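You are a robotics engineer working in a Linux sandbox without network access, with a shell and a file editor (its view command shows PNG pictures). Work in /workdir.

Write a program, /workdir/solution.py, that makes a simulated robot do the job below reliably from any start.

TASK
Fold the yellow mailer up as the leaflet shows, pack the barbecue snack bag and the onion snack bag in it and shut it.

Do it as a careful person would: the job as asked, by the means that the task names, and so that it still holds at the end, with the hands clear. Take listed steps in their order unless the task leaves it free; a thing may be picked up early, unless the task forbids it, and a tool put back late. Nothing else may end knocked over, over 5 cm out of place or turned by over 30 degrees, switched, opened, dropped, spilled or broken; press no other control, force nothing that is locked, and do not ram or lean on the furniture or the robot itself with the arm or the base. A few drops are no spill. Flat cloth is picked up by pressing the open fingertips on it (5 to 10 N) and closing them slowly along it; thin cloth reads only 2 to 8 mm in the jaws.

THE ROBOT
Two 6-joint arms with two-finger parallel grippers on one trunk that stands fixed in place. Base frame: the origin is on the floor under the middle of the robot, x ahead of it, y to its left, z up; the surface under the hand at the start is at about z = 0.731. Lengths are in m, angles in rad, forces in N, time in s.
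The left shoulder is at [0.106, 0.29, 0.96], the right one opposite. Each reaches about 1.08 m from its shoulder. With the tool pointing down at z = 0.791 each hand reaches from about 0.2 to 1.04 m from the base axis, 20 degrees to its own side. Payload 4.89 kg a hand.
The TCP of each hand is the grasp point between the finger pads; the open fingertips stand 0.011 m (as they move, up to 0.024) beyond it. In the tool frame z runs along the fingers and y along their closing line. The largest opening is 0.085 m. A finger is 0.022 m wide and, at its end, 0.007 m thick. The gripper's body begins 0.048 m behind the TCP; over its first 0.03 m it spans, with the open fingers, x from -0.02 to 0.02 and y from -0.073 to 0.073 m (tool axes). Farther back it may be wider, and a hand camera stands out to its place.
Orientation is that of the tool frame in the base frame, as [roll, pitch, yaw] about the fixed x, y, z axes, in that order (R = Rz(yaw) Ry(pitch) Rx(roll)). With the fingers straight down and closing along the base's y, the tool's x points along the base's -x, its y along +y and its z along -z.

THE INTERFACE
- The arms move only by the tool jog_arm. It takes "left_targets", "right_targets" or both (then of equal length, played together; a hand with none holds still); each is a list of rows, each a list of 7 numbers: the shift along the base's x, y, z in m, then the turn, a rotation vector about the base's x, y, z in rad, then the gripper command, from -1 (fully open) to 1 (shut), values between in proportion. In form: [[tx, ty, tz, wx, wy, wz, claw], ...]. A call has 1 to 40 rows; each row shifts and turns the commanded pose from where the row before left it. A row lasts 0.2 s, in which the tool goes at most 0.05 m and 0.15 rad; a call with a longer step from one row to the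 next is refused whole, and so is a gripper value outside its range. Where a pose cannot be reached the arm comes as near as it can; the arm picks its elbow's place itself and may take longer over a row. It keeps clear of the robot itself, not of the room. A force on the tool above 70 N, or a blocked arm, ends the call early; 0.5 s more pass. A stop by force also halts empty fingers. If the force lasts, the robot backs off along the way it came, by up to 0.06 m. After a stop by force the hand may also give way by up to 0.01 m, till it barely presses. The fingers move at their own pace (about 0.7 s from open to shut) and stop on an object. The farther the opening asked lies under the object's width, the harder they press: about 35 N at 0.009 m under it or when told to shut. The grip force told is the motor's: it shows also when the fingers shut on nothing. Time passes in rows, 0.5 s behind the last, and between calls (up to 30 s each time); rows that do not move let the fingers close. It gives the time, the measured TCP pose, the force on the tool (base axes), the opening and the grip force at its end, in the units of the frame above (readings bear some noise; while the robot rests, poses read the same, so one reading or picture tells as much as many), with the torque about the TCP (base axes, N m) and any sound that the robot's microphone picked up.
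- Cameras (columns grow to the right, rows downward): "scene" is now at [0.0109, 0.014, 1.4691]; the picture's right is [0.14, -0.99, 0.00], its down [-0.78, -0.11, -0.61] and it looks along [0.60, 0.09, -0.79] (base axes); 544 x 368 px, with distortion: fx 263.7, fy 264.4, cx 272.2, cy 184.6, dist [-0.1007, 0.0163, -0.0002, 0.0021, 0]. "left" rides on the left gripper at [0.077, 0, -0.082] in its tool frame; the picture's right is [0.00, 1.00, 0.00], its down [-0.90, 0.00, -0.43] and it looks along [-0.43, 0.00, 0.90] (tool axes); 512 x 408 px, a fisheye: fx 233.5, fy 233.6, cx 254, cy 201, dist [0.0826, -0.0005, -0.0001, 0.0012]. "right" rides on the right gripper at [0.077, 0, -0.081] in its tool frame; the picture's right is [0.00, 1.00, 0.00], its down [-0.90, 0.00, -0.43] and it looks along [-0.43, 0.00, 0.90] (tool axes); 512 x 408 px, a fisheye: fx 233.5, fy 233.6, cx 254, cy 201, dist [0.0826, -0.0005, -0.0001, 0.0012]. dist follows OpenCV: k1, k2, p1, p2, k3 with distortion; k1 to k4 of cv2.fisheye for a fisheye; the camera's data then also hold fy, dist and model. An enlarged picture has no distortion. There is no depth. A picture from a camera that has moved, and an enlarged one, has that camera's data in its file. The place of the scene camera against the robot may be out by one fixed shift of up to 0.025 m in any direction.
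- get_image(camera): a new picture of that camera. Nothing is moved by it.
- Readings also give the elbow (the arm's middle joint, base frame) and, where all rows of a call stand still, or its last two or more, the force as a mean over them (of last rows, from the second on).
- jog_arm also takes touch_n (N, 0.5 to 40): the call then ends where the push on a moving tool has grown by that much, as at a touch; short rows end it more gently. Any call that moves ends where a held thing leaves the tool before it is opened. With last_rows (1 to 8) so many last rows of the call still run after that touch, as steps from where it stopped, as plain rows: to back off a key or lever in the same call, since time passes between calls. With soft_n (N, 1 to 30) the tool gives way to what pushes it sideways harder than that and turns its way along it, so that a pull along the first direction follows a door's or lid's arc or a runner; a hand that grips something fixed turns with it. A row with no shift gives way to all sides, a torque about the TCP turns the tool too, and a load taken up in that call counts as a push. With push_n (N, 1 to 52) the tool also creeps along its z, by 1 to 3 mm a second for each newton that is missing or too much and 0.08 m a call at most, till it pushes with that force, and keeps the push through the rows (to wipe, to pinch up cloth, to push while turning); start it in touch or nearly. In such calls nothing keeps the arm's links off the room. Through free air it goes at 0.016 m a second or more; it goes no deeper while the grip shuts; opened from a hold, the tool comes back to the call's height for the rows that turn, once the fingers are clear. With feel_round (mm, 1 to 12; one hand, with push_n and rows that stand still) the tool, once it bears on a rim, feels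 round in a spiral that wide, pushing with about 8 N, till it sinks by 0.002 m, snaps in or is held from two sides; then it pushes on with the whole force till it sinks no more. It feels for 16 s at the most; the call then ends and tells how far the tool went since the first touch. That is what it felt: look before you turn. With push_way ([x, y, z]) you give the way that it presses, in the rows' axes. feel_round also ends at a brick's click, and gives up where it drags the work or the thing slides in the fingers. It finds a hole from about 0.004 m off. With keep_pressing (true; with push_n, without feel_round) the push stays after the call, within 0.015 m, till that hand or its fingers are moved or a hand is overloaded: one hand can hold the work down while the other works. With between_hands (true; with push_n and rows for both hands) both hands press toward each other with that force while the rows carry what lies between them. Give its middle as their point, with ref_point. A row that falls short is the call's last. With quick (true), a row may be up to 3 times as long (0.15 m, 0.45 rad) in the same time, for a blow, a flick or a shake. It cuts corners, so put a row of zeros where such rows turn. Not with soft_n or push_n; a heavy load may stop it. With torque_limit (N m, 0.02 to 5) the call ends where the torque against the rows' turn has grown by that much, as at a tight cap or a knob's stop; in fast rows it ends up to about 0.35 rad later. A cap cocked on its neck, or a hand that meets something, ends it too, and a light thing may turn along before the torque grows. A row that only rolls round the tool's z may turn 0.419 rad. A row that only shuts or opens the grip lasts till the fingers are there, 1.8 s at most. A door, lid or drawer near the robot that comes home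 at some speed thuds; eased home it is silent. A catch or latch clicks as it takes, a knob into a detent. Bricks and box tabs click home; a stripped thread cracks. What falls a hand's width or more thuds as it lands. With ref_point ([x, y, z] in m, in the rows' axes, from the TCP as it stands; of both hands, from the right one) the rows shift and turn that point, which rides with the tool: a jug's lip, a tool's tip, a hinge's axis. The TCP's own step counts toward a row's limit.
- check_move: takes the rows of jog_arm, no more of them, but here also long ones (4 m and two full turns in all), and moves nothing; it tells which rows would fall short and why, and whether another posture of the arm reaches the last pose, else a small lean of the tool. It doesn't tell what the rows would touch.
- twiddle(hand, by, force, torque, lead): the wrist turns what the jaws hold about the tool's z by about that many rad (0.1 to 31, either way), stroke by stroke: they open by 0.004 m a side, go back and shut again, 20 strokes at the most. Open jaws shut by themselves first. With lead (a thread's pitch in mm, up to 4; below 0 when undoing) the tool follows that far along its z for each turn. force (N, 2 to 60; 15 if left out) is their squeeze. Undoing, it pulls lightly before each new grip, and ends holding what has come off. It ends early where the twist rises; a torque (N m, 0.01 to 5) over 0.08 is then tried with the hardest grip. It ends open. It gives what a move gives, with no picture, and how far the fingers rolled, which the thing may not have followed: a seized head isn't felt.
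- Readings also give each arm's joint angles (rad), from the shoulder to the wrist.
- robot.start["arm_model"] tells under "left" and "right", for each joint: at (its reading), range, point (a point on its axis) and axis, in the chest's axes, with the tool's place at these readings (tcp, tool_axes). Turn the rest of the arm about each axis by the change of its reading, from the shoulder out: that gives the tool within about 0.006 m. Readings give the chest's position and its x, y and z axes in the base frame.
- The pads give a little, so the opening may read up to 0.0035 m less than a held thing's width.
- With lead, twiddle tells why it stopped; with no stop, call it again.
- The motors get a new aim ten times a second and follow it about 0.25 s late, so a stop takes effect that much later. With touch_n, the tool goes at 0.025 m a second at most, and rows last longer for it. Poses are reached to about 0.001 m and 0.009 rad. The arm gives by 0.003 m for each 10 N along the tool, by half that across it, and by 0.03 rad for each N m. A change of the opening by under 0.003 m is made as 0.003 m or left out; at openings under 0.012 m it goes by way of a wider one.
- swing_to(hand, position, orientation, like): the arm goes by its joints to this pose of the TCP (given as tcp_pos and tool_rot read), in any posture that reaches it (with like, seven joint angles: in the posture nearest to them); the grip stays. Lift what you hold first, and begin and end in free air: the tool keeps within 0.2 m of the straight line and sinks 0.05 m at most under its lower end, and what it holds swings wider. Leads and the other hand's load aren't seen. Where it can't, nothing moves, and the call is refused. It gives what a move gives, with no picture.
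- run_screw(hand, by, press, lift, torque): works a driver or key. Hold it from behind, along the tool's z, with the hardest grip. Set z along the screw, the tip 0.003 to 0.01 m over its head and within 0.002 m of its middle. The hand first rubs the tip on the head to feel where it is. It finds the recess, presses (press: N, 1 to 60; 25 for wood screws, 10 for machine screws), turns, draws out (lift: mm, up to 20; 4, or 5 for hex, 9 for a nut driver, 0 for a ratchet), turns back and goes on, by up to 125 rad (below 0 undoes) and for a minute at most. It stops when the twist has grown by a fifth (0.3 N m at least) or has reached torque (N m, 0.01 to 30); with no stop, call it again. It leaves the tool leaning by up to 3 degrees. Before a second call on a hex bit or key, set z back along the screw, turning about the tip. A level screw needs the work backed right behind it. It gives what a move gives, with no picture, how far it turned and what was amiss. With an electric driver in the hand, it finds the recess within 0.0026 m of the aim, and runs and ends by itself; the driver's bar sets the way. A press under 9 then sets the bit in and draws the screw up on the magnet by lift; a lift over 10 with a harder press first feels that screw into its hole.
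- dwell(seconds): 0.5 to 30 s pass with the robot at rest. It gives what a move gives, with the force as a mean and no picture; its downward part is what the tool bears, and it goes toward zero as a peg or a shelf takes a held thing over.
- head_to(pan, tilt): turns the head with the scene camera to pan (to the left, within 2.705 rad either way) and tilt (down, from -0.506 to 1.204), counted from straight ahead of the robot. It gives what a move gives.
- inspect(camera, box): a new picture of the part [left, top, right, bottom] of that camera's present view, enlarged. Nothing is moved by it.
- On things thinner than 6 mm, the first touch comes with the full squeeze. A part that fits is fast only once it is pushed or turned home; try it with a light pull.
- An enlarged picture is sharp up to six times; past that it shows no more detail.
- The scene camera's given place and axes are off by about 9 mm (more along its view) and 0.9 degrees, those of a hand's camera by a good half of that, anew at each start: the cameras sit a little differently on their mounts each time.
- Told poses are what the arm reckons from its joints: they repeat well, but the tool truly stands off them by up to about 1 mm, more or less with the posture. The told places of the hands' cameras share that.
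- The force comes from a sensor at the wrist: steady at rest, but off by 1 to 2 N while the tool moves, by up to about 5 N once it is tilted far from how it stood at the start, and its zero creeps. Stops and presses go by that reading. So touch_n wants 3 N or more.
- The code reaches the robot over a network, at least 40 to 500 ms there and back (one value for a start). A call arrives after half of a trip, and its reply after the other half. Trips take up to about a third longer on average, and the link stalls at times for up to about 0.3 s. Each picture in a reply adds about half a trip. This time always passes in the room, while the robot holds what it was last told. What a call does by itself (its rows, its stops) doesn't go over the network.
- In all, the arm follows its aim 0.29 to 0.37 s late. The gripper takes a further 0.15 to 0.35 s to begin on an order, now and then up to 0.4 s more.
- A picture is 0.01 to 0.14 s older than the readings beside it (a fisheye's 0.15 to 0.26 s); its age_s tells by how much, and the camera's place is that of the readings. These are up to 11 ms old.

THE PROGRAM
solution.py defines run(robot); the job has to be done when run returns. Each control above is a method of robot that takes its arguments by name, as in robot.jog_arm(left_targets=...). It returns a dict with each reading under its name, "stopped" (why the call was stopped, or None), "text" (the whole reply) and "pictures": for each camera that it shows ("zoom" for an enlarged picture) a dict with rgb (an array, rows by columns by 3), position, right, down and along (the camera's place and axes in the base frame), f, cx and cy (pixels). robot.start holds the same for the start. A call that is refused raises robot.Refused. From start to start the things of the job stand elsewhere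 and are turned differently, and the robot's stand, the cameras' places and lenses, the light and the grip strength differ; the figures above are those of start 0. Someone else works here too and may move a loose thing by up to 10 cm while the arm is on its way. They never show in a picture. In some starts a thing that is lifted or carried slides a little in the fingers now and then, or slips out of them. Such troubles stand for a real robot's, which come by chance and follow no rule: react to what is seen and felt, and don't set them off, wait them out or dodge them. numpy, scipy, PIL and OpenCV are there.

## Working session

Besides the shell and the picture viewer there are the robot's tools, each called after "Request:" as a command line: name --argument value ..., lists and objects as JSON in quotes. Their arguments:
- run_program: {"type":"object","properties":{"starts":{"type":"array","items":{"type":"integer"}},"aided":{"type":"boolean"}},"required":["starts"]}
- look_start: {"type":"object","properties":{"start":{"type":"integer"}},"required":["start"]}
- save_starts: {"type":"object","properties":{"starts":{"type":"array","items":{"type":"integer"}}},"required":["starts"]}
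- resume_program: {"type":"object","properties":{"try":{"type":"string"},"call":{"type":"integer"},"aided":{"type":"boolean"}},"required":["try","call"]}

Start 0 reads:
clock: 0.0
left_tcp_pos: [0.4824, 0.4273, 0.9753]
left_tool_rot: [-3.14, 0.0, 3.141]
left_force: [0.0, 0.0, 0.0]
left_moment: [0.0, 0.0, 0.0]
left_width: 0.0853
left_gripper_force: 0.0
left_joint angles: [-0.34, -0.131, 0.0, 2.133, 2.002, 1.569, -0.34]
left_elbow: [0.01, 0.395, 1.3809]
right_tcp_pos: [0.5483, -0.1159, 1.0599]
right_tool_rot: [-3.141, 0.0, -3.141]
right_force: [0.0, 0.0, 0.0]
right_moment: [0.0, 0.0, 0.0]
right_width: 0.0853
right_gripper_force: 0.0
right_joint angles: [0.321, 0.176, 0.0, 1.59, 1.768, 1.571, 0.321]
right_elbow: [0.129, -0.3899, 1.378]
chest position: [-0.0001, 0.0001, 0.9599]
chest axes: [[1.0, 0.0, 0.0], [0.0, 1.0, 0.0], [0.0, 0.0, 1.0]]
head pan, tilt: [0.143, 0.913]
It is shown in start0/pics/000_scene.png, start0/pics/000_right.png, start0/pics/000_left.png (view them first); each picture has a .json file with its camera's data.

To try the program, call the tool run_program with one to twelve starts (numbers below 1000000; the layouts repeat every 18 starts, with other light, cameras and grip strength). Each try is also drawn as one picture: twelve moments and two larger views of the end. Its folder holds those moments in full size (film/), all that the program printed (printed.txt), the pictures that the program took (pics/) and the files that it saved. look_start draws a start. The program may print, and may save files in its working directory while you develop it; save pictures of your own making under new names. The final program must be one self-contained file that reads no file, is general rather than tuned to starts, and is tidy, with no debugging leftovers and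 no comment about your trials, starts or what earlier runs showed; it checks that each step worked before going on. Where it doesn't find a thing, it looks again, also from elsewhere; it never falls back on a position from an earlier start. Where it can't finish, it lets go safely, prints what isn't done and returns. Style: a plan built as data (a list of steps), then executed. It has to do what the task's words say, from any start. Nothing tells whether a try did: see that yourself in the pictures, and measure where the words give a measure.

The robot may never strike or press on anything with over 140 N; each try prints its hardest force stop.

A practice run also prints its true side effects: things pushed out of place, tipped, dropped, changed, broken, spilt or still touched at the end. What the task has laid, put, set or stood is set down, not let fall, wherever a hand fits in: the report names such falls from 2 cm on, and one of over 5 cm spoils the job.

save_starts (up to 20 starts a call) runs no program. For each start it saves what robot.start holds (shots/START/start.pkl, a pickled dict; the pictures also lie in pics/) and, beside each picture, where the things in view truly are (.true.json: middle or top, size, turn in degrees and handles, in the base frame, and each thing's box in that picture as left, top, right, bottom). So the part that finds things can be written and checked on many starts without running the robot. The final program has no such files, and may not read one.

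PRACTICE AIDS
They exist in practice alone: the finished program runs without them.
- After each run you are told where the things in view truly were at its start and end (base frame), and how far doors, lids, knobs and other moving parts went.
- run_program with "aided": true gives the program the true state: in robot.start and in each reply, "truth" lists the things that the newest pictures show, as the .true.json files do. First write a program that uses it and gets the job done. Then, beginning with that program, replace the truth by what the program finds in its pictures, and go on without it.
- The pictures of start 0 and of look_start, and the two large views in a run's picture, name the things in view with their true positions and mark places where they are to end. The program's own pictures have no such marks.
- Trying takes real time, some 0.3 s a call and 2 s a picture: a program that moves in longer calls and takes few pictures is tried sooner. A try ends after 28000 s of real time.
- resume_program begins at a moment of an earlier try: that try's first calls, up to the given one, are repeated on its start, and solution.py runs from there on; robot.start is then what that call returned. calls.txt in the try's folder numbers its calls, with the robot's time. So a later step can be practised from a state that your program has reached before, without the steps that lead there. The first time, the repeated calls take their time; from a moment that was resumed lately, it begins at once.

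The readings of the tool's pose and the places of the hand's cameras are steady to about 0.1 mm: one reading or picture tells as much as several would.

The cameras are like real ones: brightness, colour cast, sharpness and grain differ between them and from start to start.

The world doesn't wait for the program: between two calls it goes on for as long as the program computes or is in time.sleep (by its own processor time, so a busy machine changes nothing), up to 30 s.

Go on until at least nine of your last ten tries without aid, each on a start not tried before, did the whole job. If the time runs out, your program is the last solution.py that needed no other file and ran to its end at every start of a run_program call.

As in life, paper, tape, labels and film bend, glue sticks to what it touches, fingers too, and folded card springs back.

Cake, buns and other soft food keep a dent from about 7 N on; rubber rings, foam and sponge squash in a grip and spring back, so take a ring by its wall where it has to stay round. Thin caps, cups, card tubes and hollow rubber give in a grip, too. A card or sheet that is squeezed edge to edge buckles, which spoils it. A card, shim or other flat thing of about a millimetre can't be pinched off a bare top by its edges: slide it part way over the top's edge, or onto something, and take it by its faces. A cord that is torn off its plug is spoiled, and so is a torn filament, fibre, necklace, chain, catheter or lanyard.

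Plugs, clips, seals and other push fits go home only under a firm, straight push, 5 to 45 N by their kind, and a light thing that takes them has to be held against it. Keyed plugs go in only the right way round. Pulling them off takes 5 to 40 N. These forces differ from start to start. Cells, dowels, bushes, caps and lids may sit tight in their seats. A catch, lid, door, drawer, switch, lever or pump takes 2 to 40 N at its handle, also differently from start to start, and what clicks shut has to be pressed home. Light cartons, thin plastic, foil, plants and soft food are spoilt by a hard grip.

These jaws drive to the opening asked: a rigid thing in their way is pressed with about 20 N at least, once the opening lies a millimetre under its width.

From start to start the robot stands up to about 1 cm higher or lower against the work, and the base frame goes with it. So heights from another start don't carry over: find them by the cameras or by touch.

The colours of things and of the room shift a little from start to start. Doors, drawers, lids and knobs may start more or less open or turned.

```bash
cd /workdir; ls -laR . | head -50; cat start0/pics/*.json; nproc; free -g; python3 -c "import cv2, numpy, scipy; print(cv2.__version__, numpy.__version__, scipy.__version__)"
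```

```text
.:
total 16
drwxr-xr-x  4 agent agent 4096 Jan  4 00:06 .
drwxr-xr-x 22 root  root  4096 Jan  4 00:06 ..
drwxr-xr-x  2 agent agent 4096 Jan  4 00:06 pics
drwxr-xr-x  3 agent agent 4096 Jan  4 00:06 start0

./pics:
total 8
drwxr-xr-x 2 agent agent 4096 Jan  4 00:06 .
drwxr-xr-x 4 agent agent 4096 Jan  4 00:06 ..

./start0:
total 12
drwxr-xr-x 3 agent agent 4096 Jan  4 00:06 .
drwxr-xr-x 4 agent agent 4096 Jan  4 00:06 ..
drwxr-xr-x 2 agent agent 4096 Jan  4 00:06 pics

./start0/pics:
total 916
drwxr-xr-x 2 agent agent   4096 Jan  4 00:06 .
drwxr-xr-x 3 agent agent   4096 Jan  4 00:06 ..
-rw-r--r-- 1 agent agent    273 Jan  1  1970 000_left.json
-rw-r--r-- 1 agent agent 340815 Jan  1  1970 000_left.png
-rw-r--r-- 1 agent agent    273 Jan  1  1970 000_right.json
-rw-r--r-- 1 agent agent 290619 Jan  1  1970 000_right.png
-rw-r--r-- 1 agent agent    276 Jan  1  1970 000_scene.json
-rw-r--r-- 1 agent agent 280528 Jan  1  1970 000_scene.png
{"position": [0.406, 0.4278, 1.0574], "right": [0.0003, 1.0, -0.0004], "down": [0.9028, -0.0001, 0.4299], "along": [0.4299, -0.0005, -0.9028], "f": 233.5, "cx": 254.0, "cy": 201.0, "fy": 233.6, "dist": [0.0826, -0.0005, -0.0001, 0.0012], "model": "fisheye", "age_s": 0.214}{"position": [0.4716, -0.1143, 1.1406], "right": [0.0011, 1.0, 0.0009], "down": [0.9022, -0.0015, 0.4311], "along": [0.4311, 0.0004, -0.9022], "f": 233.5, "cx": 254.0, "cy": 201.0, "fy": 233.6, "dist": [0.0826, -0.0005, -0.0001, 0.0012], "model": "fisheye", "age_s": 0.174}{"position": [0.0109, 0.014, 1.4691], "right": [0.1422, -0.9898, 0.0], "down": [-0.7835, -0.1126, -0.6111], "along": [0.6049, 0.0869, -0.7915], "f": 263.7, "cx": 272.2, "cy": 184.6, "fy": 264.4, "dist": [-0.1007, 0.0163, -0.0002, 0.0021, 0], "model": "radial", "age_s": 0.036}2
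               total        used        free      shared  buff/cache   available
Mem:               3           0           3           0           0           3
Swap:              0           0           0
4.12.0 2.3.5 1.16.1
```

View /workdir/start0/pics/000_scene.png

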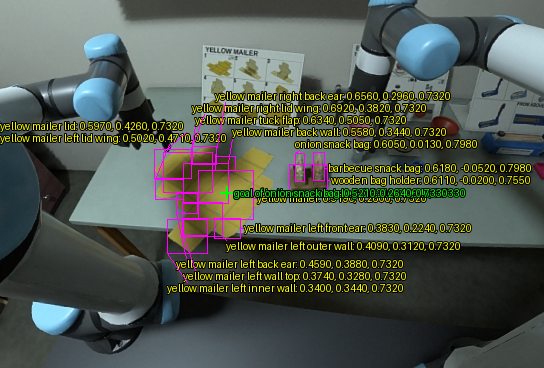

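View /workdir/start0/pics/000_right.png

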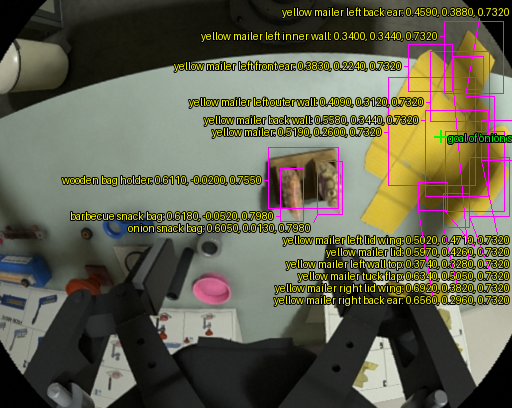

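View /workdir/start0/pics/000_left.png

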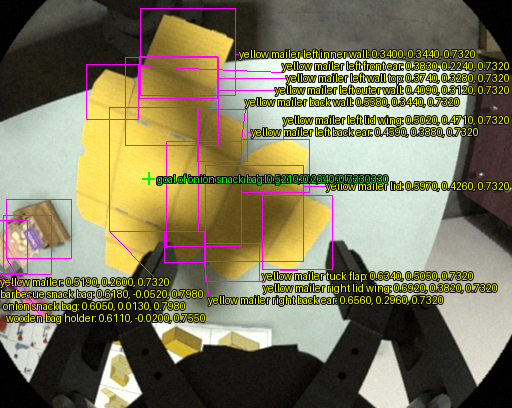

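Request:
save_starts --starts '[0,1,2,3,4,5,6,7,8,9,10,11,12,13,14,15,16,17]'

```text
shots/0: start.pkl, pics/000_scene.true.json, pics/000_right.true.json, pics/000_left.true.json
shots/1: start.pkl, pics/000_scene.true.json, pics/000_right.true.json, pics/000_left.true.json
shots/2: start.pkl, pics/000_scene.true.json, pics/000_right.true.json, pics/000_left.true.json
shots/3: start.pkl, pics/000_scene.true.json, pics/000_right.true.json, pics/000_left.true.json
shots/4: start.pkl, pics/000_scene.true.json, pics/000_right.true.json, pics/000_left.true.json
shots/5: start.pkl, pics/000_scene.true.json, pics/000_right.true.json, pics/000_left.true.json
shots/6: start.pkl, pics/000_scene.true.json, pics/000_right.true.json, pics/000_left.true.json
shots/7: start.pkl, pics/000_scene.true.json, pics/000_right.true.json, pics/000_left.true.json
shots/8: start.pkl, pics/000_scene.true.json, pics/000_right.true.json, pics/000_left.true.json
shots/9: start.pkl, pics/000_scene.true.json, pics/000_right.true.json, pics/000_left.true.json
shots/10: start.pkl, pics/000_scene.true.json, pics/000_right.true.json, pics/000_left.true.json
shots/11: start.pkl, pics/000_scene.true.json, pics/000_right.true.json, pics/000_left.true.json
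shots/12: start.pkl, pics/000_scene.true.json, pics/000_right.true.json, pics/000_left.true.json
shots/13: start.pkl, pics/000_scene.true.json, pics/000_right.true.json, pics/000_left.true.json
shots/14: start.pkl, pics/000_scene.true.json, pics/000_right.true.json, pics/000_left.true.json
shots/15: start.pkl, pics/000_scene.true.json, pics/000_right.true.json, pics/000_left.true.json
shots/16: start.pkl, pics/000_scene.true.json, pics/000_right.true.json, pics/000_left.true.json
shots/17: start.pkl, pics/000_scene.true.json, pics/000_right.true.json, pics/000_left.true.json
```

```bash
cd /workdir; ls -R shots | head -40; cat shots/0/pics/*scene.true.json
```

```text
shots:
0
1
10
11
12
13
14
15
16
17
2
3
4
5
6
7
8
9

shots/0:
pics
start.pkl

shots/0/pics:
000_left.json
000_left.png
000_left.true.json
000_right.json
000_right.png
000_right.true.json
000_scene.json
000_scene.png
000_scene.true.json

shots/1:
pics
start.pkl

shots/1/pics:
{"time_s": 0.0, "things": [{"name": "yellow mailer", "centre": [0.519, 0.26, 0.732], "size": [0.171, 0.112, 0.002], "yaw": -25.0, "tilt": 0, "foot_top_z": [0.731, 0.733], "box": [198, 170, 253, 219]}, {"name": "barbecue snack bag", "centre": [0.618, -0.052, 0.798], "size": [0.064, 0.026, 0.098], "yaw": 11.0, "tilt": 0, "foot_top_z": [0.749, 0.847], "box": [313, 152, 324, 180]}, {"name": "yellow mailer inside", "top": [0.521, 0.264, 0.733], "size": [0.132, 0.086], "yaw": -25.0}, {"name": "onion snack bag", "centre": [0.605, 0.013, 0.798], "size": [0.064, 0.026, 0.098], "yaw": 11.0, "tilt": 0, "foot_top_z": [0.749, 0.847], "box": [295, 153, 304, 181]}, {"name": "yellow mailer left back ear", "centre": [0.459, 0.388, 0.732], "handles": [[0.441, 0.392, 0.732]], "moves": "turns", "axis": [0.42, 0.91, 0.0], "pivot": [0.483, 0.379, 0.732], "now":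 0.0, "shut_open": [90.0, 0.0], "box": [176, 193, 197, 213]}, {"name": "yellow mailer left lid wing", "centre": [0.502, 0.471, 0.732], "handles": [[0.48, 0.492, 0.732]], "moves": "turns", "axis": [0.42, 0.91, 0.0], "pivot": [0.526, 0.458, 0.732], "now": 0.0, "shut_open": [90.0, 0.0], "box": [155, 179, 183, 199]}, {"name": "yellow mailer back wall", "centre": [0.558, 0.344, 0.732], "moves": "turns", "axis": [0.91, -0.42, 0.0], "pivot": [0.543, 0.311, 0.732], "now": -0.0, "shut_open": [90.0, 0.0], "box": [183, 163, 228, 203]}, {"name": "yellow mailer lid", "centre": [0.597, 0.426, 0.732], "moves": "turns", "axis": [0.91, -0.42, 0.0], "pivot": [0.574, 0.376, 0.732], "now": 0.0, "shut_open": [90.0, 0.0], "box": [163, 152, 212, 192]}, {"name": "yellow mailer left outer wall", "centre": [0.409, 0.312, 0.732], "moves": "turns", "axis": [0.42, 0.91, 0.0], "pivot": [0.442, 0.296, 0.732], "now": -0.0, "shut_open": [90.0, 0.0], "box": [182, 202, 222, 236]}, {"name": "yellow mailer left wall top", "centre": [0.374, 0.328, 0.732], "moves": "turns", "axis": [0.42, 0.91, 0.0], "pivot": [0.376, 0.327, 0.732], "now": -0.0, "shut_open": [90.0, 0.0], "box": [183, 218, 207, 235]}, {"name": "yellow mailer left inner wall", "centre": [0.34, 0.344, 0.732], "handles": [[0.315, 0.356, 0.732]], "moves": "turns", "axis": [0.42, 0.91, 0.0], "pivot": [0.372, 0.329, 0.732], "now": -0.0, "shut_open": [90.0, 0.0], "box": [167, 219, 207, 253]}, {"name": "yellow mailer tuck flap", "centre": [0.634, 0.505, 0.732], "handles": [[0.644, 0.528, 0.732]], "moves": "turns", "axis": [0.91, -0.42, 0.0], "pivot": [0.62, 0.476, 0.732], "now": -0.0, "shut_open": [90.0, 0.0], "box": [154, 149, 191, 178]}, {"name": "yellow mailer right lid wing", "centre": [0.692, 0.382, 0.732], "handles": [[0.722, 0.379, 0.732]], "moves":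 "turns", "axis": [-0.42, -0.91, 0.0], "pivot": [0.667, 0.393, 0.732], "now": 0.0, "shut_open": [90.0, 0.0], "box": [192, 146, 216, 164]}, {"name": "yellow mailer right back ear", "centre": [0.656, 0.296, 0.732], "handles": [[0.671, 0.285, 0.732]], "moves": "turns", "axis": [-0.42, -0.91, 0.0], "pivot": [0.634, 0.309, 0.732], "now": 0.0, "shut_open": [90.0, 0.0], "box": [215, 156, 235, 170]}, {"name": "yellow mailer left front ear", "centre": [0.383, 0.224, 0.732], "handles": [[0.367, 0.236, 0.732]], "moves": "turns", "axis": [0.42, 0.91, 0.0], "pivot": [0.405, 0.212, 0.732], "now": -0.0, "shut_open": [90.0, 0.0], "box": [214, 218, 240, 238]}, {"name": "wooden bag holder", "centre": [0.611, -0.02, 0.755], "size": [0.09, 0.124, 0.048], "yaw": 11.0, "tilt": 0, "foot_top_z": [0.731, 0.779], "box": [289, 164, 327, 191]}]}
```

```bash
cd /workdir; cat > tr.py <<'E'
import json,glob,sys
def truth(s):
    d={}
    for f in glob.glob(f'shots/{s}/pics/*.true.json'):
        for t in json.load(open(f))['things']: d[t['name']]=t
    return d
if __name__=='__main__':
    for s in range(18):
        d=truth(s)
        print(s)
        for n,t in d.items():
            if 'moves' not in t or s==1: print('   ',n,{k:v for k,v in t.items() if k not in('name','box')})
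E
python3 tr.py; python3 -c "
import pickle
d=pickle.load(open('shots/0/start.pkl','rb'))
for k,v in d.items():
    if k!='pictures': print(k,v)
print({k:{a:(b if a!='rgb' else b.shape) for a,b in v.items()} for k,v in d['pictures'].items()})
"
python3 -c "
from PIL import Image
W=Image.new('RGB',(544*3,368*3))
for k in range(2):
  for s in range(9):
    W.paste(Image.open(f'shots/{s+9*k}/pics/000_scene.png'),(544*(s%3),368*(s//3)))
  W.save(f'pics/all{k}.png')
"
```

```text
0
    yellow mailer {'centre': [0.519, 0.26, 0.732], 'size': [0.171, 0.112, 0.002], 'yaw': -25.0, 'tilt': 0, 'foot_top_z': [0.731, 0.733]}
    barbecue snack bag {'centre': [0.618, -0.052, 0.798], 'size': [0.064, 0.026, 0.098], 'yaw': 11.0, 'tilt': 0, 'foot_top_z': [0.749, 0.847]}
    yellow mailer inside {'top': [0.521, 0.264, 0.733], 'size': [0.132, 0.086], 'yaw': -25.0}
    onion snack bag {'centre': [0.605, 0.013, 0.798], 'size': [0.064, 0.026, 0.098], 'yaw': 11.0, 'tilt': 0, 'foot_top_z': [0.749, 0.847]}
    wooden bag holder {'centre': [0.611, -0.02, 0.755], 'size': [0.09, 0.124, 0.048], 'yaw': 11.0, 'tilt': 0, 'foot_top_z': [0.731, 0.779]}
1
    yellow mailer {'centre': [0.578, 0.194, 0.739], 'size': [0.171, 0.112, 0.002], 'yaw': -92.0, 'tilt': 0, 'foot_top_z': [0.738, 0.74]}
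    barbecue snack bag {'centre': [0.612, -0.114, 0.806], 'size': [0.064, 0.026, 0.098], 'yaw': -38.0, 'tilt': 1, 'foot_top_z': [0.756, 0.855]}
    yellow mailer inside {'top': [0.582, 0.194, 0.74], 'size': [0.132, 0.086], 'yaw': -92.0}
    onion snack bag {'centre': [0.652, -0.062, 0.806], 'size': [0.064, 0.026, 0.098], 'yaw': -37.0, 'tilt': 1, 'foot_top_z': [0.756, 0.855]}
    wooden bag holder {'centre': [0.631, -0.088, 0.763], 'size': [0.09, 0.124, 0.048], 'yaw': -38.0, 'tilt': 1, 'foot_top_z': [0.738, 0.788]}
    yellow mailer left outer wall {'centre': [0.582, 0.316, 0.739], 'moves': 'turns', 'axis': [1.0, -0.04, 0.0], 'pivot': [0.581, 0.28, 0.739], 'now': 0.0, 'shut_open': [90.0, 0.0]}
    yellow mailer left front ear {'centre': [0.492, 0.306, 0.739], 'handles': [[0.496, 0.324, 0.739]], 'moves': 'turns', 'axis': [1.0, -0.04, 0.0], 'pivot': [0.488, 0.281, 0.739], 'now': -0.0, 'shut_open': [90.0, 0.0]}
    yellow mailer left wall top {'centre': [0.584, 0.354, 0.739], 'moves': 'turns', 'axis': [1.0, -0.04, 0.0], 'pivot': [0.584, 0.351, 0.739], 'now': -0.0, 'shut_open': [90.0, 0.0]}
    yellow mailer left inner wall {'centre': [0.585, 0.392, 0.739], 'handles': [[0.586, 0.42, 0.739]], 'moves': 'turns', 'axis': [1.0, -0.04, 0.0], 'pivot': [0.584, 0.356, 0.739], 'now': -0.0, 'shut_open': [90.0, 0.0]}
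    yellow mailer right inner wall {'centre': [0.57, -0.004, 0.739], 'handles': [[0.569, -0.032, 0.739]], 'moves': 'turns', 'axis': [-1.0, 0.04, 0.0], 'pivot': [0.571, 0.031, 0.739], 'now': -0.0, 'shut_open': [90.0, 0.0]}
    yellow mailer front wall {'centre': [0.486, 0.197, 0.739], 'moves': 'turns', 'axis': [0.04, 1.0, 0.0], 'pivot': [0.522, 0.196, 0.739], 'now': -0.0, 'shut_open': [90.0, 0.0]}
    yellow mailer left back ear {'centre': [0.672, 0.299, 0.739], 'handles': [[0.669, 0.318, 0.739]], 'moves': 'turns', 'axis': [1.0, -0.04, 0.0], 'pivot': [0.673, 0.274, 0.739], 'now': 0.0, 'shut_open': [90.0, 0.0]}
    yellow mailer right wall top {'centre': [0.571, 0.034, 0.739], 'moves': 'turns', 'axis': [-1.0, 0.04, 0.0], 'pivot': [0.572, 0.036, 0.739], 'now': -0.0, 'shut_open': [90.0, 0.0]}
    yellow mailer right outer wall {'centre': [0.573, 0.072, 0.739], 'moves': 'turns', 'axis': [-1.0, 0.04, 0.0], 'pivot': [0.574, 0.108, 0.739], 'now': 0.0, 'shut_open': [90.0, 0.0]}
    yellow mailer back wall {'centre': [0.67, 0.19, 0.739], 'moves': 'turns', 'axis': [-0.04, -1.0, 0.0], 'pivot': [0.634, 0.192, 0.739], 'now': 0.0, 'shut_open': [90.0, 0.0]}
    yellow mailer right front ear {'centre': [0.483, 0.089, 0.739], 'handles': [[0.486, 0.07, 0.739]], 'moves': 'turns', 'axis': [-1.0, 0.04, 0.0], 'pivot': [0.482, 0.114, 0.739], 'now': -0.0, 'shut_open': [90.0, 0.0]}
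2
    yellow mailer {'centre': [0.688, -0.054, 0.733], 'size': [0.171, 0.112, 0.002], 'yaw': -110.0, 'tilt': 0, 'foot_top_z': [0.732, 0.734]}
    barbecue snack bag {'centre': [0.522, -0.384, 0.799], 'size': [0.064, 0.026, 0.098], 'yaw': -105.0, 'tilt': 0, 'foot_top_z': [0.75, 0.847]}
    yellow mailer inside {'top': [0.692, -0.056, 0.734], 'size': [0.132, 0.086], 'yaw': -110.0}
    onion snack bag {'centre': [0.586, -0.401, 0.799], 'size': [0.064, 0.026, 0.098], 'yaw': -105.0, 'tilt': 0, 'foot_top_z': [0.75, 0.847]}
    wooden bag holder {'centre': [0.554, -0.392, 0.756], 'size': [0.09, 0.124, 0.048], 'yaw': -105.0, 'tilt': 0, 'foot_top_z': [0.732, 0.78]}
3
    yellow mailer {'centre': [0.744, -0.02, 0.722], 'size': [0.171, 0.112, 0.002], 'yaw': -153.0, 'tilt': 0, 'foot_top_z': [0.721, 0.723]}
    barbecue snack bag {'centre': [0.598, -0.313, 0.788], 'size': [0.064, 0.026, 0.098], 'yaw': -88.0, 'tilt': 0, 'foot_top_z': [0.739, 0.837]}
    yellow mailer inside {'top': [0.746, -0.024, 0.723], 'size': [0.132, 0.086], 'yaw': -153.0}
    onion snack bag {'centre': [0.664, -0.31, 0.788], 'size': [0.064, 0.026, 0.098], 'yaw': -88.0, 'tilt': 0, 'foot_top_z': [0.739, 0.837]}
    wooden bag holder {'centre': [0.631, -0.312, 0.745], 'size': [0.09, 0.124, 0.048], 'yaw': -88.0, 'tilt': 0, 'foot_top_z': [0.721, 0.769]}
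    bag spout {'centre': [0.777, -0.511, 0.754], 'size': [0.048, 0.048, 0.066], 'yaw': -103.0, 'tilt': 0, 'foot_top_z': [0.721, 0.787]}
4
    yellow mailer {'centre': [0.637, 0.327, 0.727], 'size': [0.171, 0.112, 0.002], 'yaw': -80.0, 'tilt': 0, 'foot_top_z': [0.726, 0.728]}
    barbecue snack bag {'centre': [0.721, -0.083, 0.793], 'size': [0.064, 0.026, 0.098], 'yaw': 37.0, 'tilt': 0, 'foot_top_z': [0.744, 0.842]}
    yellow mailer inside {'top': [0.641, 0.327, 0.728], 'size': [0.132, 0.086], 'yaw': -80.0}
    onion snack bag {'centre': [0.682, -0.03, 0.793], 'size': [0.064, 0.026, 0.098], 'yaw': 37.0, 'tilt': 0, 'foot_top_z': [0.744, 0.842]}
    wooden bag holder {'centre': [0.702, -0.056, 0.75], 'size': [0.09, 0.124, 0.048], 'yaw': 37.0, 'tilt': 0, 'foot_top_z': [0.726, 0.774]}
5
    yellow mailer {'centre': [0.576, 0.213, 0.733], 'size': [0.171, 0.112, 0.002], 'yaw': -23.0, 'tilt': 0, 'foot_top_z': [0.732, 0.734]}
    barbecue snack bag {'centre': [0.714, -0.084, 0.799], 'size': [0.064, 0.026, 0.098], 'yaw': 5.0, 'tilt': 0, 'foot_top_z': [0.75, 0.848]}
    yellow mailer inside {'top': [0.578, 0.217, 0.734], 'size': [0.132, 0.086], 'yaw': -23.0}
    onion snack bag {'centre': [0.708, -0.019, 0.799], 'size': [0.064, 0.026, 0.098], 'yaw': 5.0, 'tilt': 0, 'foot_top_z': [0.75, 0.848]}
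    wooden bag holder {'centre': [0.711, -0.052, 0.756], 'size': [0.09, 0.124, 0.048], 'yaw': 5.0, 'tilt': 0, 'foot_top_z': [0.732, 0.78]}
    bag spout {'centre': [0.831, -0.185, 0.765], 'size': [0.048, 0.048, 0.066], 'yaw': -79.0, 'tilt': 0, 'foot_top_z': [0.732, 0.798]}
6
    yellow mailer {'centre': [0.712, 0.141, 0.728], 'size': [0.171, 0.112, 0.002], 'yaw': -157.0, 'tilt': 0, 'foot_top_z': [0.727, 0.729]}
    barbecue snack bag {'centre': [0.683, -0.22, 0.793], 'size': [0.064, 0.026, 0.098], 'yaw': 139.0, 'tilt': 0, 'foot_top_z': [0.745, 0.842]}
    yellow mailer inside {'top': [0.713, 0.138, 0.729], 'size': [0.132, 0.086], 'yaw': -157.0}
    onion snack bag {'centre': [0.64, -0.27, 0.793], 'size': [0.064, 0.026, 0.098], 'yaw': 139.0, 'tilt': 0, 'foot_top_z': [0.745, 0.842]}
    wooden bag holder {'centre': [0.662, -0.245, 0.751], 'size': [0.09, 0.124, 0.048], 'yaw': 139.0, 'tilt': 0, 'foot_top_z': [0.727, 0.775]}
    bag spout {'centre': [0.824, -0.407, 0.76], 'size': [0.048, 0.048, 0.066], 'yaw': -96.0, 'tilt': 0, 'foot_top_z': [0.727, 0.793]}
7
    yellow mailer {'centre': [0.51, 0.191, 0.736], 'size': [0.171, 0.112, 0.002], 'yaw': -106.0, 'tilt': 0, 'foot_top_z': [0.735, 0.737]}
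    barbecue snack bag {'centre': [0.51, -0.145, 0.802], 'size': [0.064, 0.026, 0.098], 'yaw': 85.0, 'tilt': 0, 'foot_top_z': [0.753, 0.85]}
    yellow mailer inside {'top': [0.514, 0.19, 0.737], 'size': [0.132, 0.086], 'yaw': -106.0}
    onion snack bag {'centre': [0.444, -0.14, 0.802], 'size': [0.064, 0.026, 0.098], 'yaw': 85.0, 'tilt': 0, 'foot_top_z': [0.753, 0.85]}
    bag spout {'centre': [0.672, -0.33, 0.768], 'size': [0.048, 0.048, 0.066], 'yaw': -95.0, 'tilt': 0, 'foot_top_z': [0.735, 0.801]}
    spacer sleeve {'centre': [0.721, -0.405, 0.802], 'size': [0.027, 0.027, 0.135], 'yaw': -95.0, 'tilt': 0, 'foot_top_z': [0.735, 0.87]}
    wooden bag holder {'centre': [0.477, -0.143, 0.759], 'size': [0.09, 0.124, 0.048], 'yaw': 85.0, 'tilt': 0, 'foot_top_z': [0.735, 0.783]}
8
    yellow mailer {'centre': [0.79, 0.194, 0.731], 'size': [0.171, 0.112, 0.002], 'yaw': -140.0, 'tilt': 0, 'foot_top_z': [0.73, 0.732]}
    barbecue snack bag {'centre': [0.678, -0.162, 0.797], 'size': [0.064, 0.026, 0.098], 'yaw': 135.0, 'tilt': 0, 'foot_top_z': [0.748, 0.846]}
    yellow mailer inside {'top': [0.792, 0.191, 0.732], 'size': [0.132, 0.086], 'yaw': -140.0}
    onion snack bag {'centre': [0.631, -0.209, 0.797], 'size': [0.064, 0.026, 0.098], 'yaw': 135.0, 'tilt': 0, 'foot_top_z': [0.748, 0.846]}
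    wooden bag holder {'centre': [0.655, -0.185, 0.754], 'size': [0.09, 0.124, 0.048], 'yaw': 135.0, 'tilt': 0, 'foot_top_z': [0.73, 0.778]}
    bag spout {'centre': [0.801, -0.423, 0.763], 'size': [0.048, 0.048, 0.066], 'yaw': -100.0, 'tilt': 0, 'foot_top_z': [0.73, 0.796]}
    spacer sleeve {'centre': [0.843, -0.501, 0.798], 'size': [0.027, 0.027, 0.135], 'yaw': -100.0, 'tilt': 0, 'foot_top_z': [0.73, 0.865]}
9
    yellow mailer {'centre': [0.584, 0.203, 0.739], 'size': [0.171, 0.112, 0.002], 'yaw': -128.0, 'tilt': 0, 'foot_top_z': [0.738, 0.74]}
    barbecue snack bag {'centre': [0.599, -0.165, 0.804], 'size': [0.064, 0.026, 0.098], 'yaw': 33.0, 'tilt': 0, 'foot_top_z': [0.756, 0.853]}
    yellow mailer inside {'top': [0.588, 0.2, 0.74], 'size': [0.132, 0.086], 'yaw': -128.0}
    onion snack bag {'centre': [0.563, -0.11, 0.804], 'size': [0.064, 0.026, 0.098], 'yaw': 33.0, 'tilt': 0, 'foot_top_z': [0.756, 0.853]}
    wooden bag holder {'centre': [0.581, -0.137, 0.762], 'size': [0.09, 0.124, 0.048], 'yaw': 33.0, 'tilt': 0, 'foot_top_z': [0.738, 0.786]}
    bag spout {'centre': [0.663, -0.335, 0.771], 'size': [0.048, 0.048, 0.066], 'yaw': -102.0, 'tilt': 0, 'foot_top_z': [0.738, 0.804]}
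10
    yellow mailer {'centre': [0.619, 0.138, 0.738], 'size': [0.171, 0.112, 0.002], 'yaw': 148.0, 'tilt': 0, 'foot_top_z': [0.737, 0.739]}
    barbecue snack bag {'centre': [0.681, -0.176, 0.804], 'size': [0.064, 0.026, 0.098], 'yaw': 123.0, 'tilt': 0, 'foot_top_z': [0.755, 0.852]}
    yellow mailer inside {'top': [0.617, 0.134, 0.739], 'size': [0.132, 0.086], 'yaw': 148.0}
    onion snack bag {'centre': [0.625, -0.211, 0.804], 'size': [0.064, 0.026, 0.098], 'yaw': 123.0, 'tilt': 0, 'foot_top_z': [0.755, 0.852]}
    wooden bag holder {'centre': [0.653, -0.193, 0.761], 'size': [0.09, 0.124, 0.048], 'yaw': 123.0, 'tilt': 0, 'foot_top_z': [0.737, 0.785]}
    bag spout {'centre': [0.8, -0.33, 0.77], 'size': [0.048, 0.048, 0.066], 'yaw': -88.0, 'tilt': 0, 'foot_top_z': [0.737, 0.803]}
    spacer sleeve {'centre': [0.858, -0.398, 0.804], 'size': [0.027, 0.027, 0.135], 'yaw': -88.0, 'tilt': 0, 'foot_top_z': [0.737, 0.872]}
11
    yellow mailer {'centre': [0.587, 0.275, 0.736], 'size': [0.171, 0.112, 0.002], 'yaw': -106.0, 'tilt': 0, 'foot_top_z': [0.735, 0.737]}
    barbecue snack bag {'centre': [0.64, -0.125, 0.801], 'size': [0.064, 0.026, 0.098], 'yaw': 136.0, 'tilt': 0, 'foot_top_z': [0.753, 0.85]}
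    yellow mailer inside {'top': [0.59, 0.274, 0.737], 'size': [0.132, 0.086], 'yaw': -106.0}
    onion snack bag {'centre': [0.594, -0.173, 0.801], 'size': [0.064, 0.026, 0.098], 'yaw': 136.0, 'tilt': 0, 'foot_top_z': [0.753, 0.85]}
    wooden bag holder {'centre': [0.617, -0.149, 0.759], 'size': [0.09, 0.124, 0.048], 'yaw': 136.0, 'tilt': 0, 'foot_top_z': [0.735, 0.783]}
12
    yellow mailer {'centre': [0.679, -0.007, 0.73], 'size': [0.171, 0.112, 0.002], 'yaw': -142.0, 'tilt': 0, 'foot_top_z': [0.729, 0.731]}
    barbecue snack bag {'centre': [0.609, -0.357, 0.795], 'size': [0.064, 0.026, 0.098], 'yaw': 64.0, 'tilt': 0, 'foot_top_z': [0.747, 0.844]}
    yellow mailer inside {'top': [0.681, -0.011, 0.731], 'size': [0.132, 0.086], 'yaw': -142.0}
    onion snack bag {'centre': [0.55, -0.328, 0.795], 'size': [0.064, 0.026, 0.098], 'yaw': 64.0, 'tilt': 0, 'foot_top_z': [0.747, 0.844]}
    bag spout {'centre': [0.716, -0.564, 0.762], 'size': [0.048, 0.048, 0.066], 'yaw': -103.0, 'tilt': 0, 'foot_top_z': [0.729, 0.795]}
    wooden bag holder {'centre': [0.579, -0.342, 0.753], 'size': [0.09, 0.124, 0.048], 'yaw': 64.0, 'tilt': 0, 'foot_top_z': [0.729, 0.777]}
    spacer sleeve {'centre': [0.754, -0.645, 0.796], 'size': [0.027, 0.027, 0.135], 'yaw': -103.0, 'tilt': 0, 'foot_top_z': [0.729, 0.864]}
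13
    yellow mailer {'centre': [0.649, 0.031, 0.727], 'size': [0.171, 0.112, 0.002], 'yaw': -105.0, 'tilt': 0, 'foot_top_z': [0.726, 0.728]}
    barbecue snack bag {'centre': [0.675, -0.269, 0.793], 'size': [0.064, 0.026, 0.098], 'yaw': 85.0, 'tilt': 0, 'foot_top_z': [0.744, 0.842]}
    yellow mailer inside {'top': [0.653, 0.03, 0.728], 'size': [0.132, 0.086], 'yaw': -105.0}
    onion snack bag {'centre': [0.609, -0.263, 0.793], 'size': [0.064, 0.026, 0.098], 'yaw': 85.0, 'tilt': 0, 'foot_top_z': [0.744, 0.842]}
    bag spout {'centre': [0.771, -0.448, 0.759], 'size': [0.048, 0.048, 0.066], 'yaw': -96.0, 'tilt': 0, 'foot_top_z': [0.726, 0.792]}
    wooden bag holder {'centre': [0.642, -0.266, 0.75], 'size': [0.09, 0.124, 0.048], 'yaw': 85.0, 'tilt': 0, 'foot_top_z': [0.726, 0.774]}
    spacer sleeve {'centre': [0.818, -0.523, 0.794], 'size': [0.027, 0.027, 0.135], 'yaw': -96.0, 'tilt': 0, 'foot_top_z': [0.726, 0.861]}
14
    yellow mailer {'centre': [0.515, 0.271, 0.724], 'size': [0.171, 0.112, 0.002], 'yaw': -100.0, 'tilt': 0, 'foot_top_z': [0.723, 0.725]}
    barbecue snack bag {'centre': [0.529, -0.093, 0.79], 'size': [0.064, 0.026, 0.098], 'yaw': -10.0, 'tilt': 0, 'foot_top_z': [0.741, 0.839]}
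    yellow mailer inside {'top': [0.519, 0.271, 0.725], 'size': [0.132, 0.086], 'yaw': -100.0}
    onion snack bag {'centre': [0.541, -0.028, 0.79], 'size': [0.064, 0.026, 0.098], 'yaw': -10.0, 'tilt': 0, 'foot_top_z': [0.741, 0.839]}
    wooden bag holder {'centre': [0.535, -0.061, 0.747], 'size': [0.09, 0.124, 0.048], 'yaw': -10.0, 'tilt': 0, 'foot_top_z': [0.723, 0.771]}
    bag spout {'centre': [0.735, -0.201, 0.756], 'size': [0.048, 0.048, 0.066], 'yaw': -81.0, 'tilt': 0, 'foot_top_z': [0.723, 0.789]}
15
    yellow mailer {'centre': [0.639, 0.017, 0.722], 'size': [0.171, 0.112, 0.002], 'yaw': -149.0, 'tilt': 0, 'foot_top_z': [0.721, 0.723]}
    barbecue snack bag {'centre': [0.455, -0.348, 0.788], 'size': [0.064, 0.026, 0.098], 'yaw': -156.0, 'tilt': 0, 'foot_top_z': [0.739, 0.837]}
    yellow mailer inside {'top': [0.641, 0.013, 0.723], 'size': [0.132, 0.086], 'yaw': -149.0}
    onion snack bag {'centre': [0.483, -0.408, 0.788], 'size': [0.064, 0.026, 0.098], 'yaw': -156.0, 'tilt': 0, 'foot_top_z': [0.739, 0.837]}
    bag spout {'centre': [0.636, -0.582, 0.754], 'size': [0.048, 0.048, 0.066], 'yaw': -105.0, 'tilt': 0, 'foot_top_z': [0.721, 0.787]}
    spacer sleeve {'centre': [0.671, -0.664, 0.789], 'size': [0.027, 0.027, 0.135], 'yaw': -105.0, 'tilt': 0, 'foot_top_z': [0.721, 0.856]}
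    wooden bag holder {'centre': [0.469, -0.378, 0.745], 'size': [0.09, 0.124, 0.048], 'yaw': -156.0, 'tilt': 0, 'foot_top_z': [0.721, 0.769]}
    spill dish {'centre': [0.783, -0.652, 0.734], 'size': [0.092, 0.092, 0.026], 'yaw': -105.0, 'tilt': 0, 'foot_top_z': [0.721, 0.747]}
16
    yellow mailer {'centre': [0.621, 0.063, 0.723], 'size': [0.171, 0.112, 0.002], 'yaw': -23.0, 'tilt': 0, 'foot_top_z': [0.722, 0.724]}
    barbecue snack bag {'centre': [0.639, -0.293, 0.789], 'size': [0.064, 0.026, 0.098], 'yaw': -58.0, 'tilt': 0, 'foot_top_z': [0.74, 0.837]}
    yellow mailer inside {'top': [0.623, 0.066, 0.724], 'size': [0.132, 0.086], 'yaw': -23.0}
    onion snack bag {'centre': [0.695, -0.258, 0.789], 'size': [0.064, 0.026, 0.098], 'yaw': -58.0, 'tilt': 0, 'foot_top_z': [0.74, 0.837]}
    bag spout {'centre': [0.797, -0.432, 0.755], 'size': [0.048, 0.048, 0.066], 'yaw': -90.0, 'tilt': 0, 'foot_top_z': [0.722, 0.788]}
    wooden bag holder {'centre': [0.667, -0.275, 0.746], 'size': [0.09, 0.124, 0.048], 'yaw': -58.0, 'tilt': 0, 'foot_top_z': [0.722, 0.77]}
    spacer sleeve {'centre': [0.852, -0.502, 0.789], 'size': [0.027, 0.027, 0.135], 'yaw': -90.0, 'tilt': 0, 'foot_top_z': [0.722, 0.857]}
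17
    yellow mailer {'centre': [0.522, 0.227, 0.722], 'size': [0.171, 0.112, 0.002], 'yaw': -92.0, 'tilt': 0, 'foot_top_z': [0.721, 0.723]}
    barbecue snack bag {'centre': [0.494, -0.138, 0.788], 'size': [0.064, 0.026, 0.098], 'yaw': -59.0, 'tilt': 0, 'foot_top_z': [0.739, 0.836]}
    yellow mailer inside {'top': [0.526, 0.227, 0.723], 'size': [0.132, 0.086], 'yaw': -92.0}
    onion snack bag {'centre': [0.551, -0.105, 0.788], 'size': [0.064, 0.026, 0.098], 'yaw': -59.0, 'tilt': 0, 'foot_top_z': [0.739, 0.836]}
    bag spout {'centre': [0.722, -0.312, 0.754], 'size': [0.048, 0.048, 0.066], 'yaw': -86.0, 'tilt': 0, 'foot_top_z': [0.721, 0.787]}
    wooden bag holder {'centre': [0.522, -0.122, 0.745], 'size': [0.09, 0.124, 0.048], 'yaw': -59.0, 'tilt': 0, 'foot_top_z': [0.721, 0.769]}
    spacer sleeve {'centre': [0.782, -0.378, 0.788], 'size': [0.027, 0.027, 0.135], 'yaw': -86.0, 'tilt': 0, 'foot_top_z': [0.721, 0.856]}
stopped None
text clock: 0.0
left_tcp_pos: [0.4824, 0.4273, 0.9753]
left_tool_rot: [-3.14, 0.0, 3.141]
left_force: [0.0, 0.0, 0.0]
left_moment: [0.0, 0.0, 0.0]
left_width: 0.0853
left_gripper_force: 0.0
left_joint angles: [-0.34, -0.131, 0.0, 2.133, 2.002, 1.569, -0.34]
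left_elbow: [0.01, 0.395, 1.3809]
right_tcp_pos: [0.5483, -0.1159, 1.0599]
right_tool_rot: [-3.141, 0.0, -3.141]
right_force: [0.0, 0.0, 0.0]
right_moment: [0.0, 0.0, 0.0]
right_width: 0.0853
right_gripper_force: 0.0
right_joint angles: [0.321, 0.176, 0.0, 1.59, 1.768, 1.571, 0.321]
right_elbow: [0.129, -0.3899, 1.378]
chest position: [-0.0001, 0.0001, 0.9599]
chest axes: [[1.0, 0.0, 0.0], [0.0, 1.0, 0.0], [0.0, 0.0, 1.0]]
head pan, tilt: [0.143, 0.913]
clock 0.0
left_tcp_pos [0.4824, 0.4273, 0.9753]
left_tool_rot [-3.14, 0.0, 3.141]
left_force [0.0, 0.0, 0.0]
left_moment [0.0, 0.0, 0.0]
left_width 0.0853
left_gripper_force 0.0
left_joint angles [-0.34, -0.131, 0.0, 2.133, 2.002, 1.569, -0.34]
left_elbow [0.01, 0.395, 1.3809]
right_tcp_pos [0.5483, -0.1159, 1.0599]
right_tool_rot [-3.141, 0.0, -3.141]
right_force [0.0, 0.0, 0.0]
right_moment [0.0, 0.0, 0.0]
right_width 0.0853
right_gripper_force 0.0
right_joint angles [0.321, 0.176, 0.0, 1.59, 1.768, 1.571, 0.321]
right_elbow [0.129, -0.3899, 1.378]
chest position [-0.0001, 0.0001, 0.9599]
chest axes [[1.0, 0.0, 0.0], [0.0, 1.0, 0.0], [0.0, 0.0, 1.0]]
head pan, tilt [0.143, 0.913]
arm_model {'left': {'at': [-0.34086, -0.13073, 0.0, 2.13279, 2.00102, 1.56975, -0.34034], 'range': [[-2.96706, 2.96706], [-1.65806, 1.95477], [0.0, 0.0], [0.03491, 2.86234], [-1.15192, 4.76475], [-2.96706, 2.96706], [-3.05433, 3.05433]], 'point': [[0.06, 0.42, 0.0], [0.1061, 0.2899, 0.0], [0.1061, 0.2899, 0.0], [0.0101, 0.3949, 0.4214], [0.3457, 0.5139, 0.2575], [0.3882, 0.3942, 0.2575], [0.4824, 0.4275, 0.1574]], 'axis': [[0.0, 0.0, -1.0], [-0.3343, 0.9425, 0.0], [0.0, 0.0, 0.0], [-0.3343, 0.9425, 0.0], [0.3343, -0.9425, 0.0], [0.9425, 0.3343, -0.001], [0.0006, 0.0014, 1.0]], 'slides': [False, False, False, False, False, False, False], 'tcp':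 [0.4823, 0.4273, 0.0154], 'tool_axes': [[-1.0, -0.0006, 0.0006], [-0.0006, 1.0, -0.0014], [-0.0006, -0.0014, -1.0]]}, 'right': {'at': [0.32184, 0.17715, 0.0, 1.59017, 1.76802, 1.57115, 0.32184], 'range': [[-2.96706, 2.96706], [-1.65806, 1.95477], [0.0, 0.0], [0.03491, 2.86234], [-1.15192, 4.76475], [-2.96706, 2.96706], [-3.05433, 3.05433]], 'point': [[0.06, -0.42, 0.0], [0.0163, -0.2891, 0.0], [0.0163, -0.2891, 0.0], [0.1288, -0.3897, 0.4184], [0.4935, -0.2681, 0.3418], [0.4533, -0.1476, 0.3418], [0.5483, -0.116, 0.2419]], 'axis': [[0.0, 0.0, 1.0], [-0.3163, 0.9486, 0.0], [0.0, 0.0, 0.0], [-0.3163, 0.9486, 0.0], [0.3163, -0.9486, 0.0], [-0.9486, -0.3163, -0.0007], [0.0008, -0.0001, -1.0]], 'slides': [False, False, False, False, False, False, False], 'tcp': [0.5484, -0.116, 0.0998], 'tool_axes': [[-1.0, 0.0, -0.0008], [0.0, 1.0, -0.0001], [0.0008, -0.0001, -1.0]]}}
{'scene': {'position': array([0.0109, 0.014 , 1.4691]), 'right': array([ 0.1422, -0.9898,  0.    ]), 'down': array([-0.7835, -0.1126, -0.6111]), 'along': array([ 0.6049,  0.0869, -0.7915]), 'f': 263.7, 'cx': 272.2, 'cy': 184.6, 'fy': 264.4, 'dist': array([-0.1007,  0.0163, -0.0002,  0.0021,  0.    ]), 'model': 'radial', 'age_s': 0.036, 'rgb': (368, 544, 3)}, 'right': {'position': array([ 0.4716, -0.1143,  1.1406]), 'right': array([1.1e-03, 1.0e+00, 9.0e-04]), 'down': array([ 0.9022, -0.0015,  0.4311]), 'along': array([ 4.311e-01,  4.000e-04, -9.022e-01]), 'f': 233.5, 'cx': 254.0, 'cy': 201.0, 'fy': 233.6, 'dist': array([ 0.0826, -0.0005, -0.0001,  0.0012]), 'model': 'fisheye', 'age_s': 0.174, 'rgb': (408, 512, 3)}, 'left': {'position': array([0.406 , 0.4278, 1.0574]), 'right': array([ 3.e-04,  1.e+00, -4.e-04]), 'down': array([ 9.028e-01, -1.000e-04,  4.299e-01]), 'along': array([ 4.299e-01, -5.000e-04, -9.028e-01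]), 'f': 233.5, 'cx': 254.0, 'cy': 201.0, 'fy': 233.6, 'dist': array([ 0.0826, -0.0005, -0.0001,  0.0012]), 'model': 'fisheye', 'age_s': 0.214, 'rgb': (408, 512, 3)}}
```

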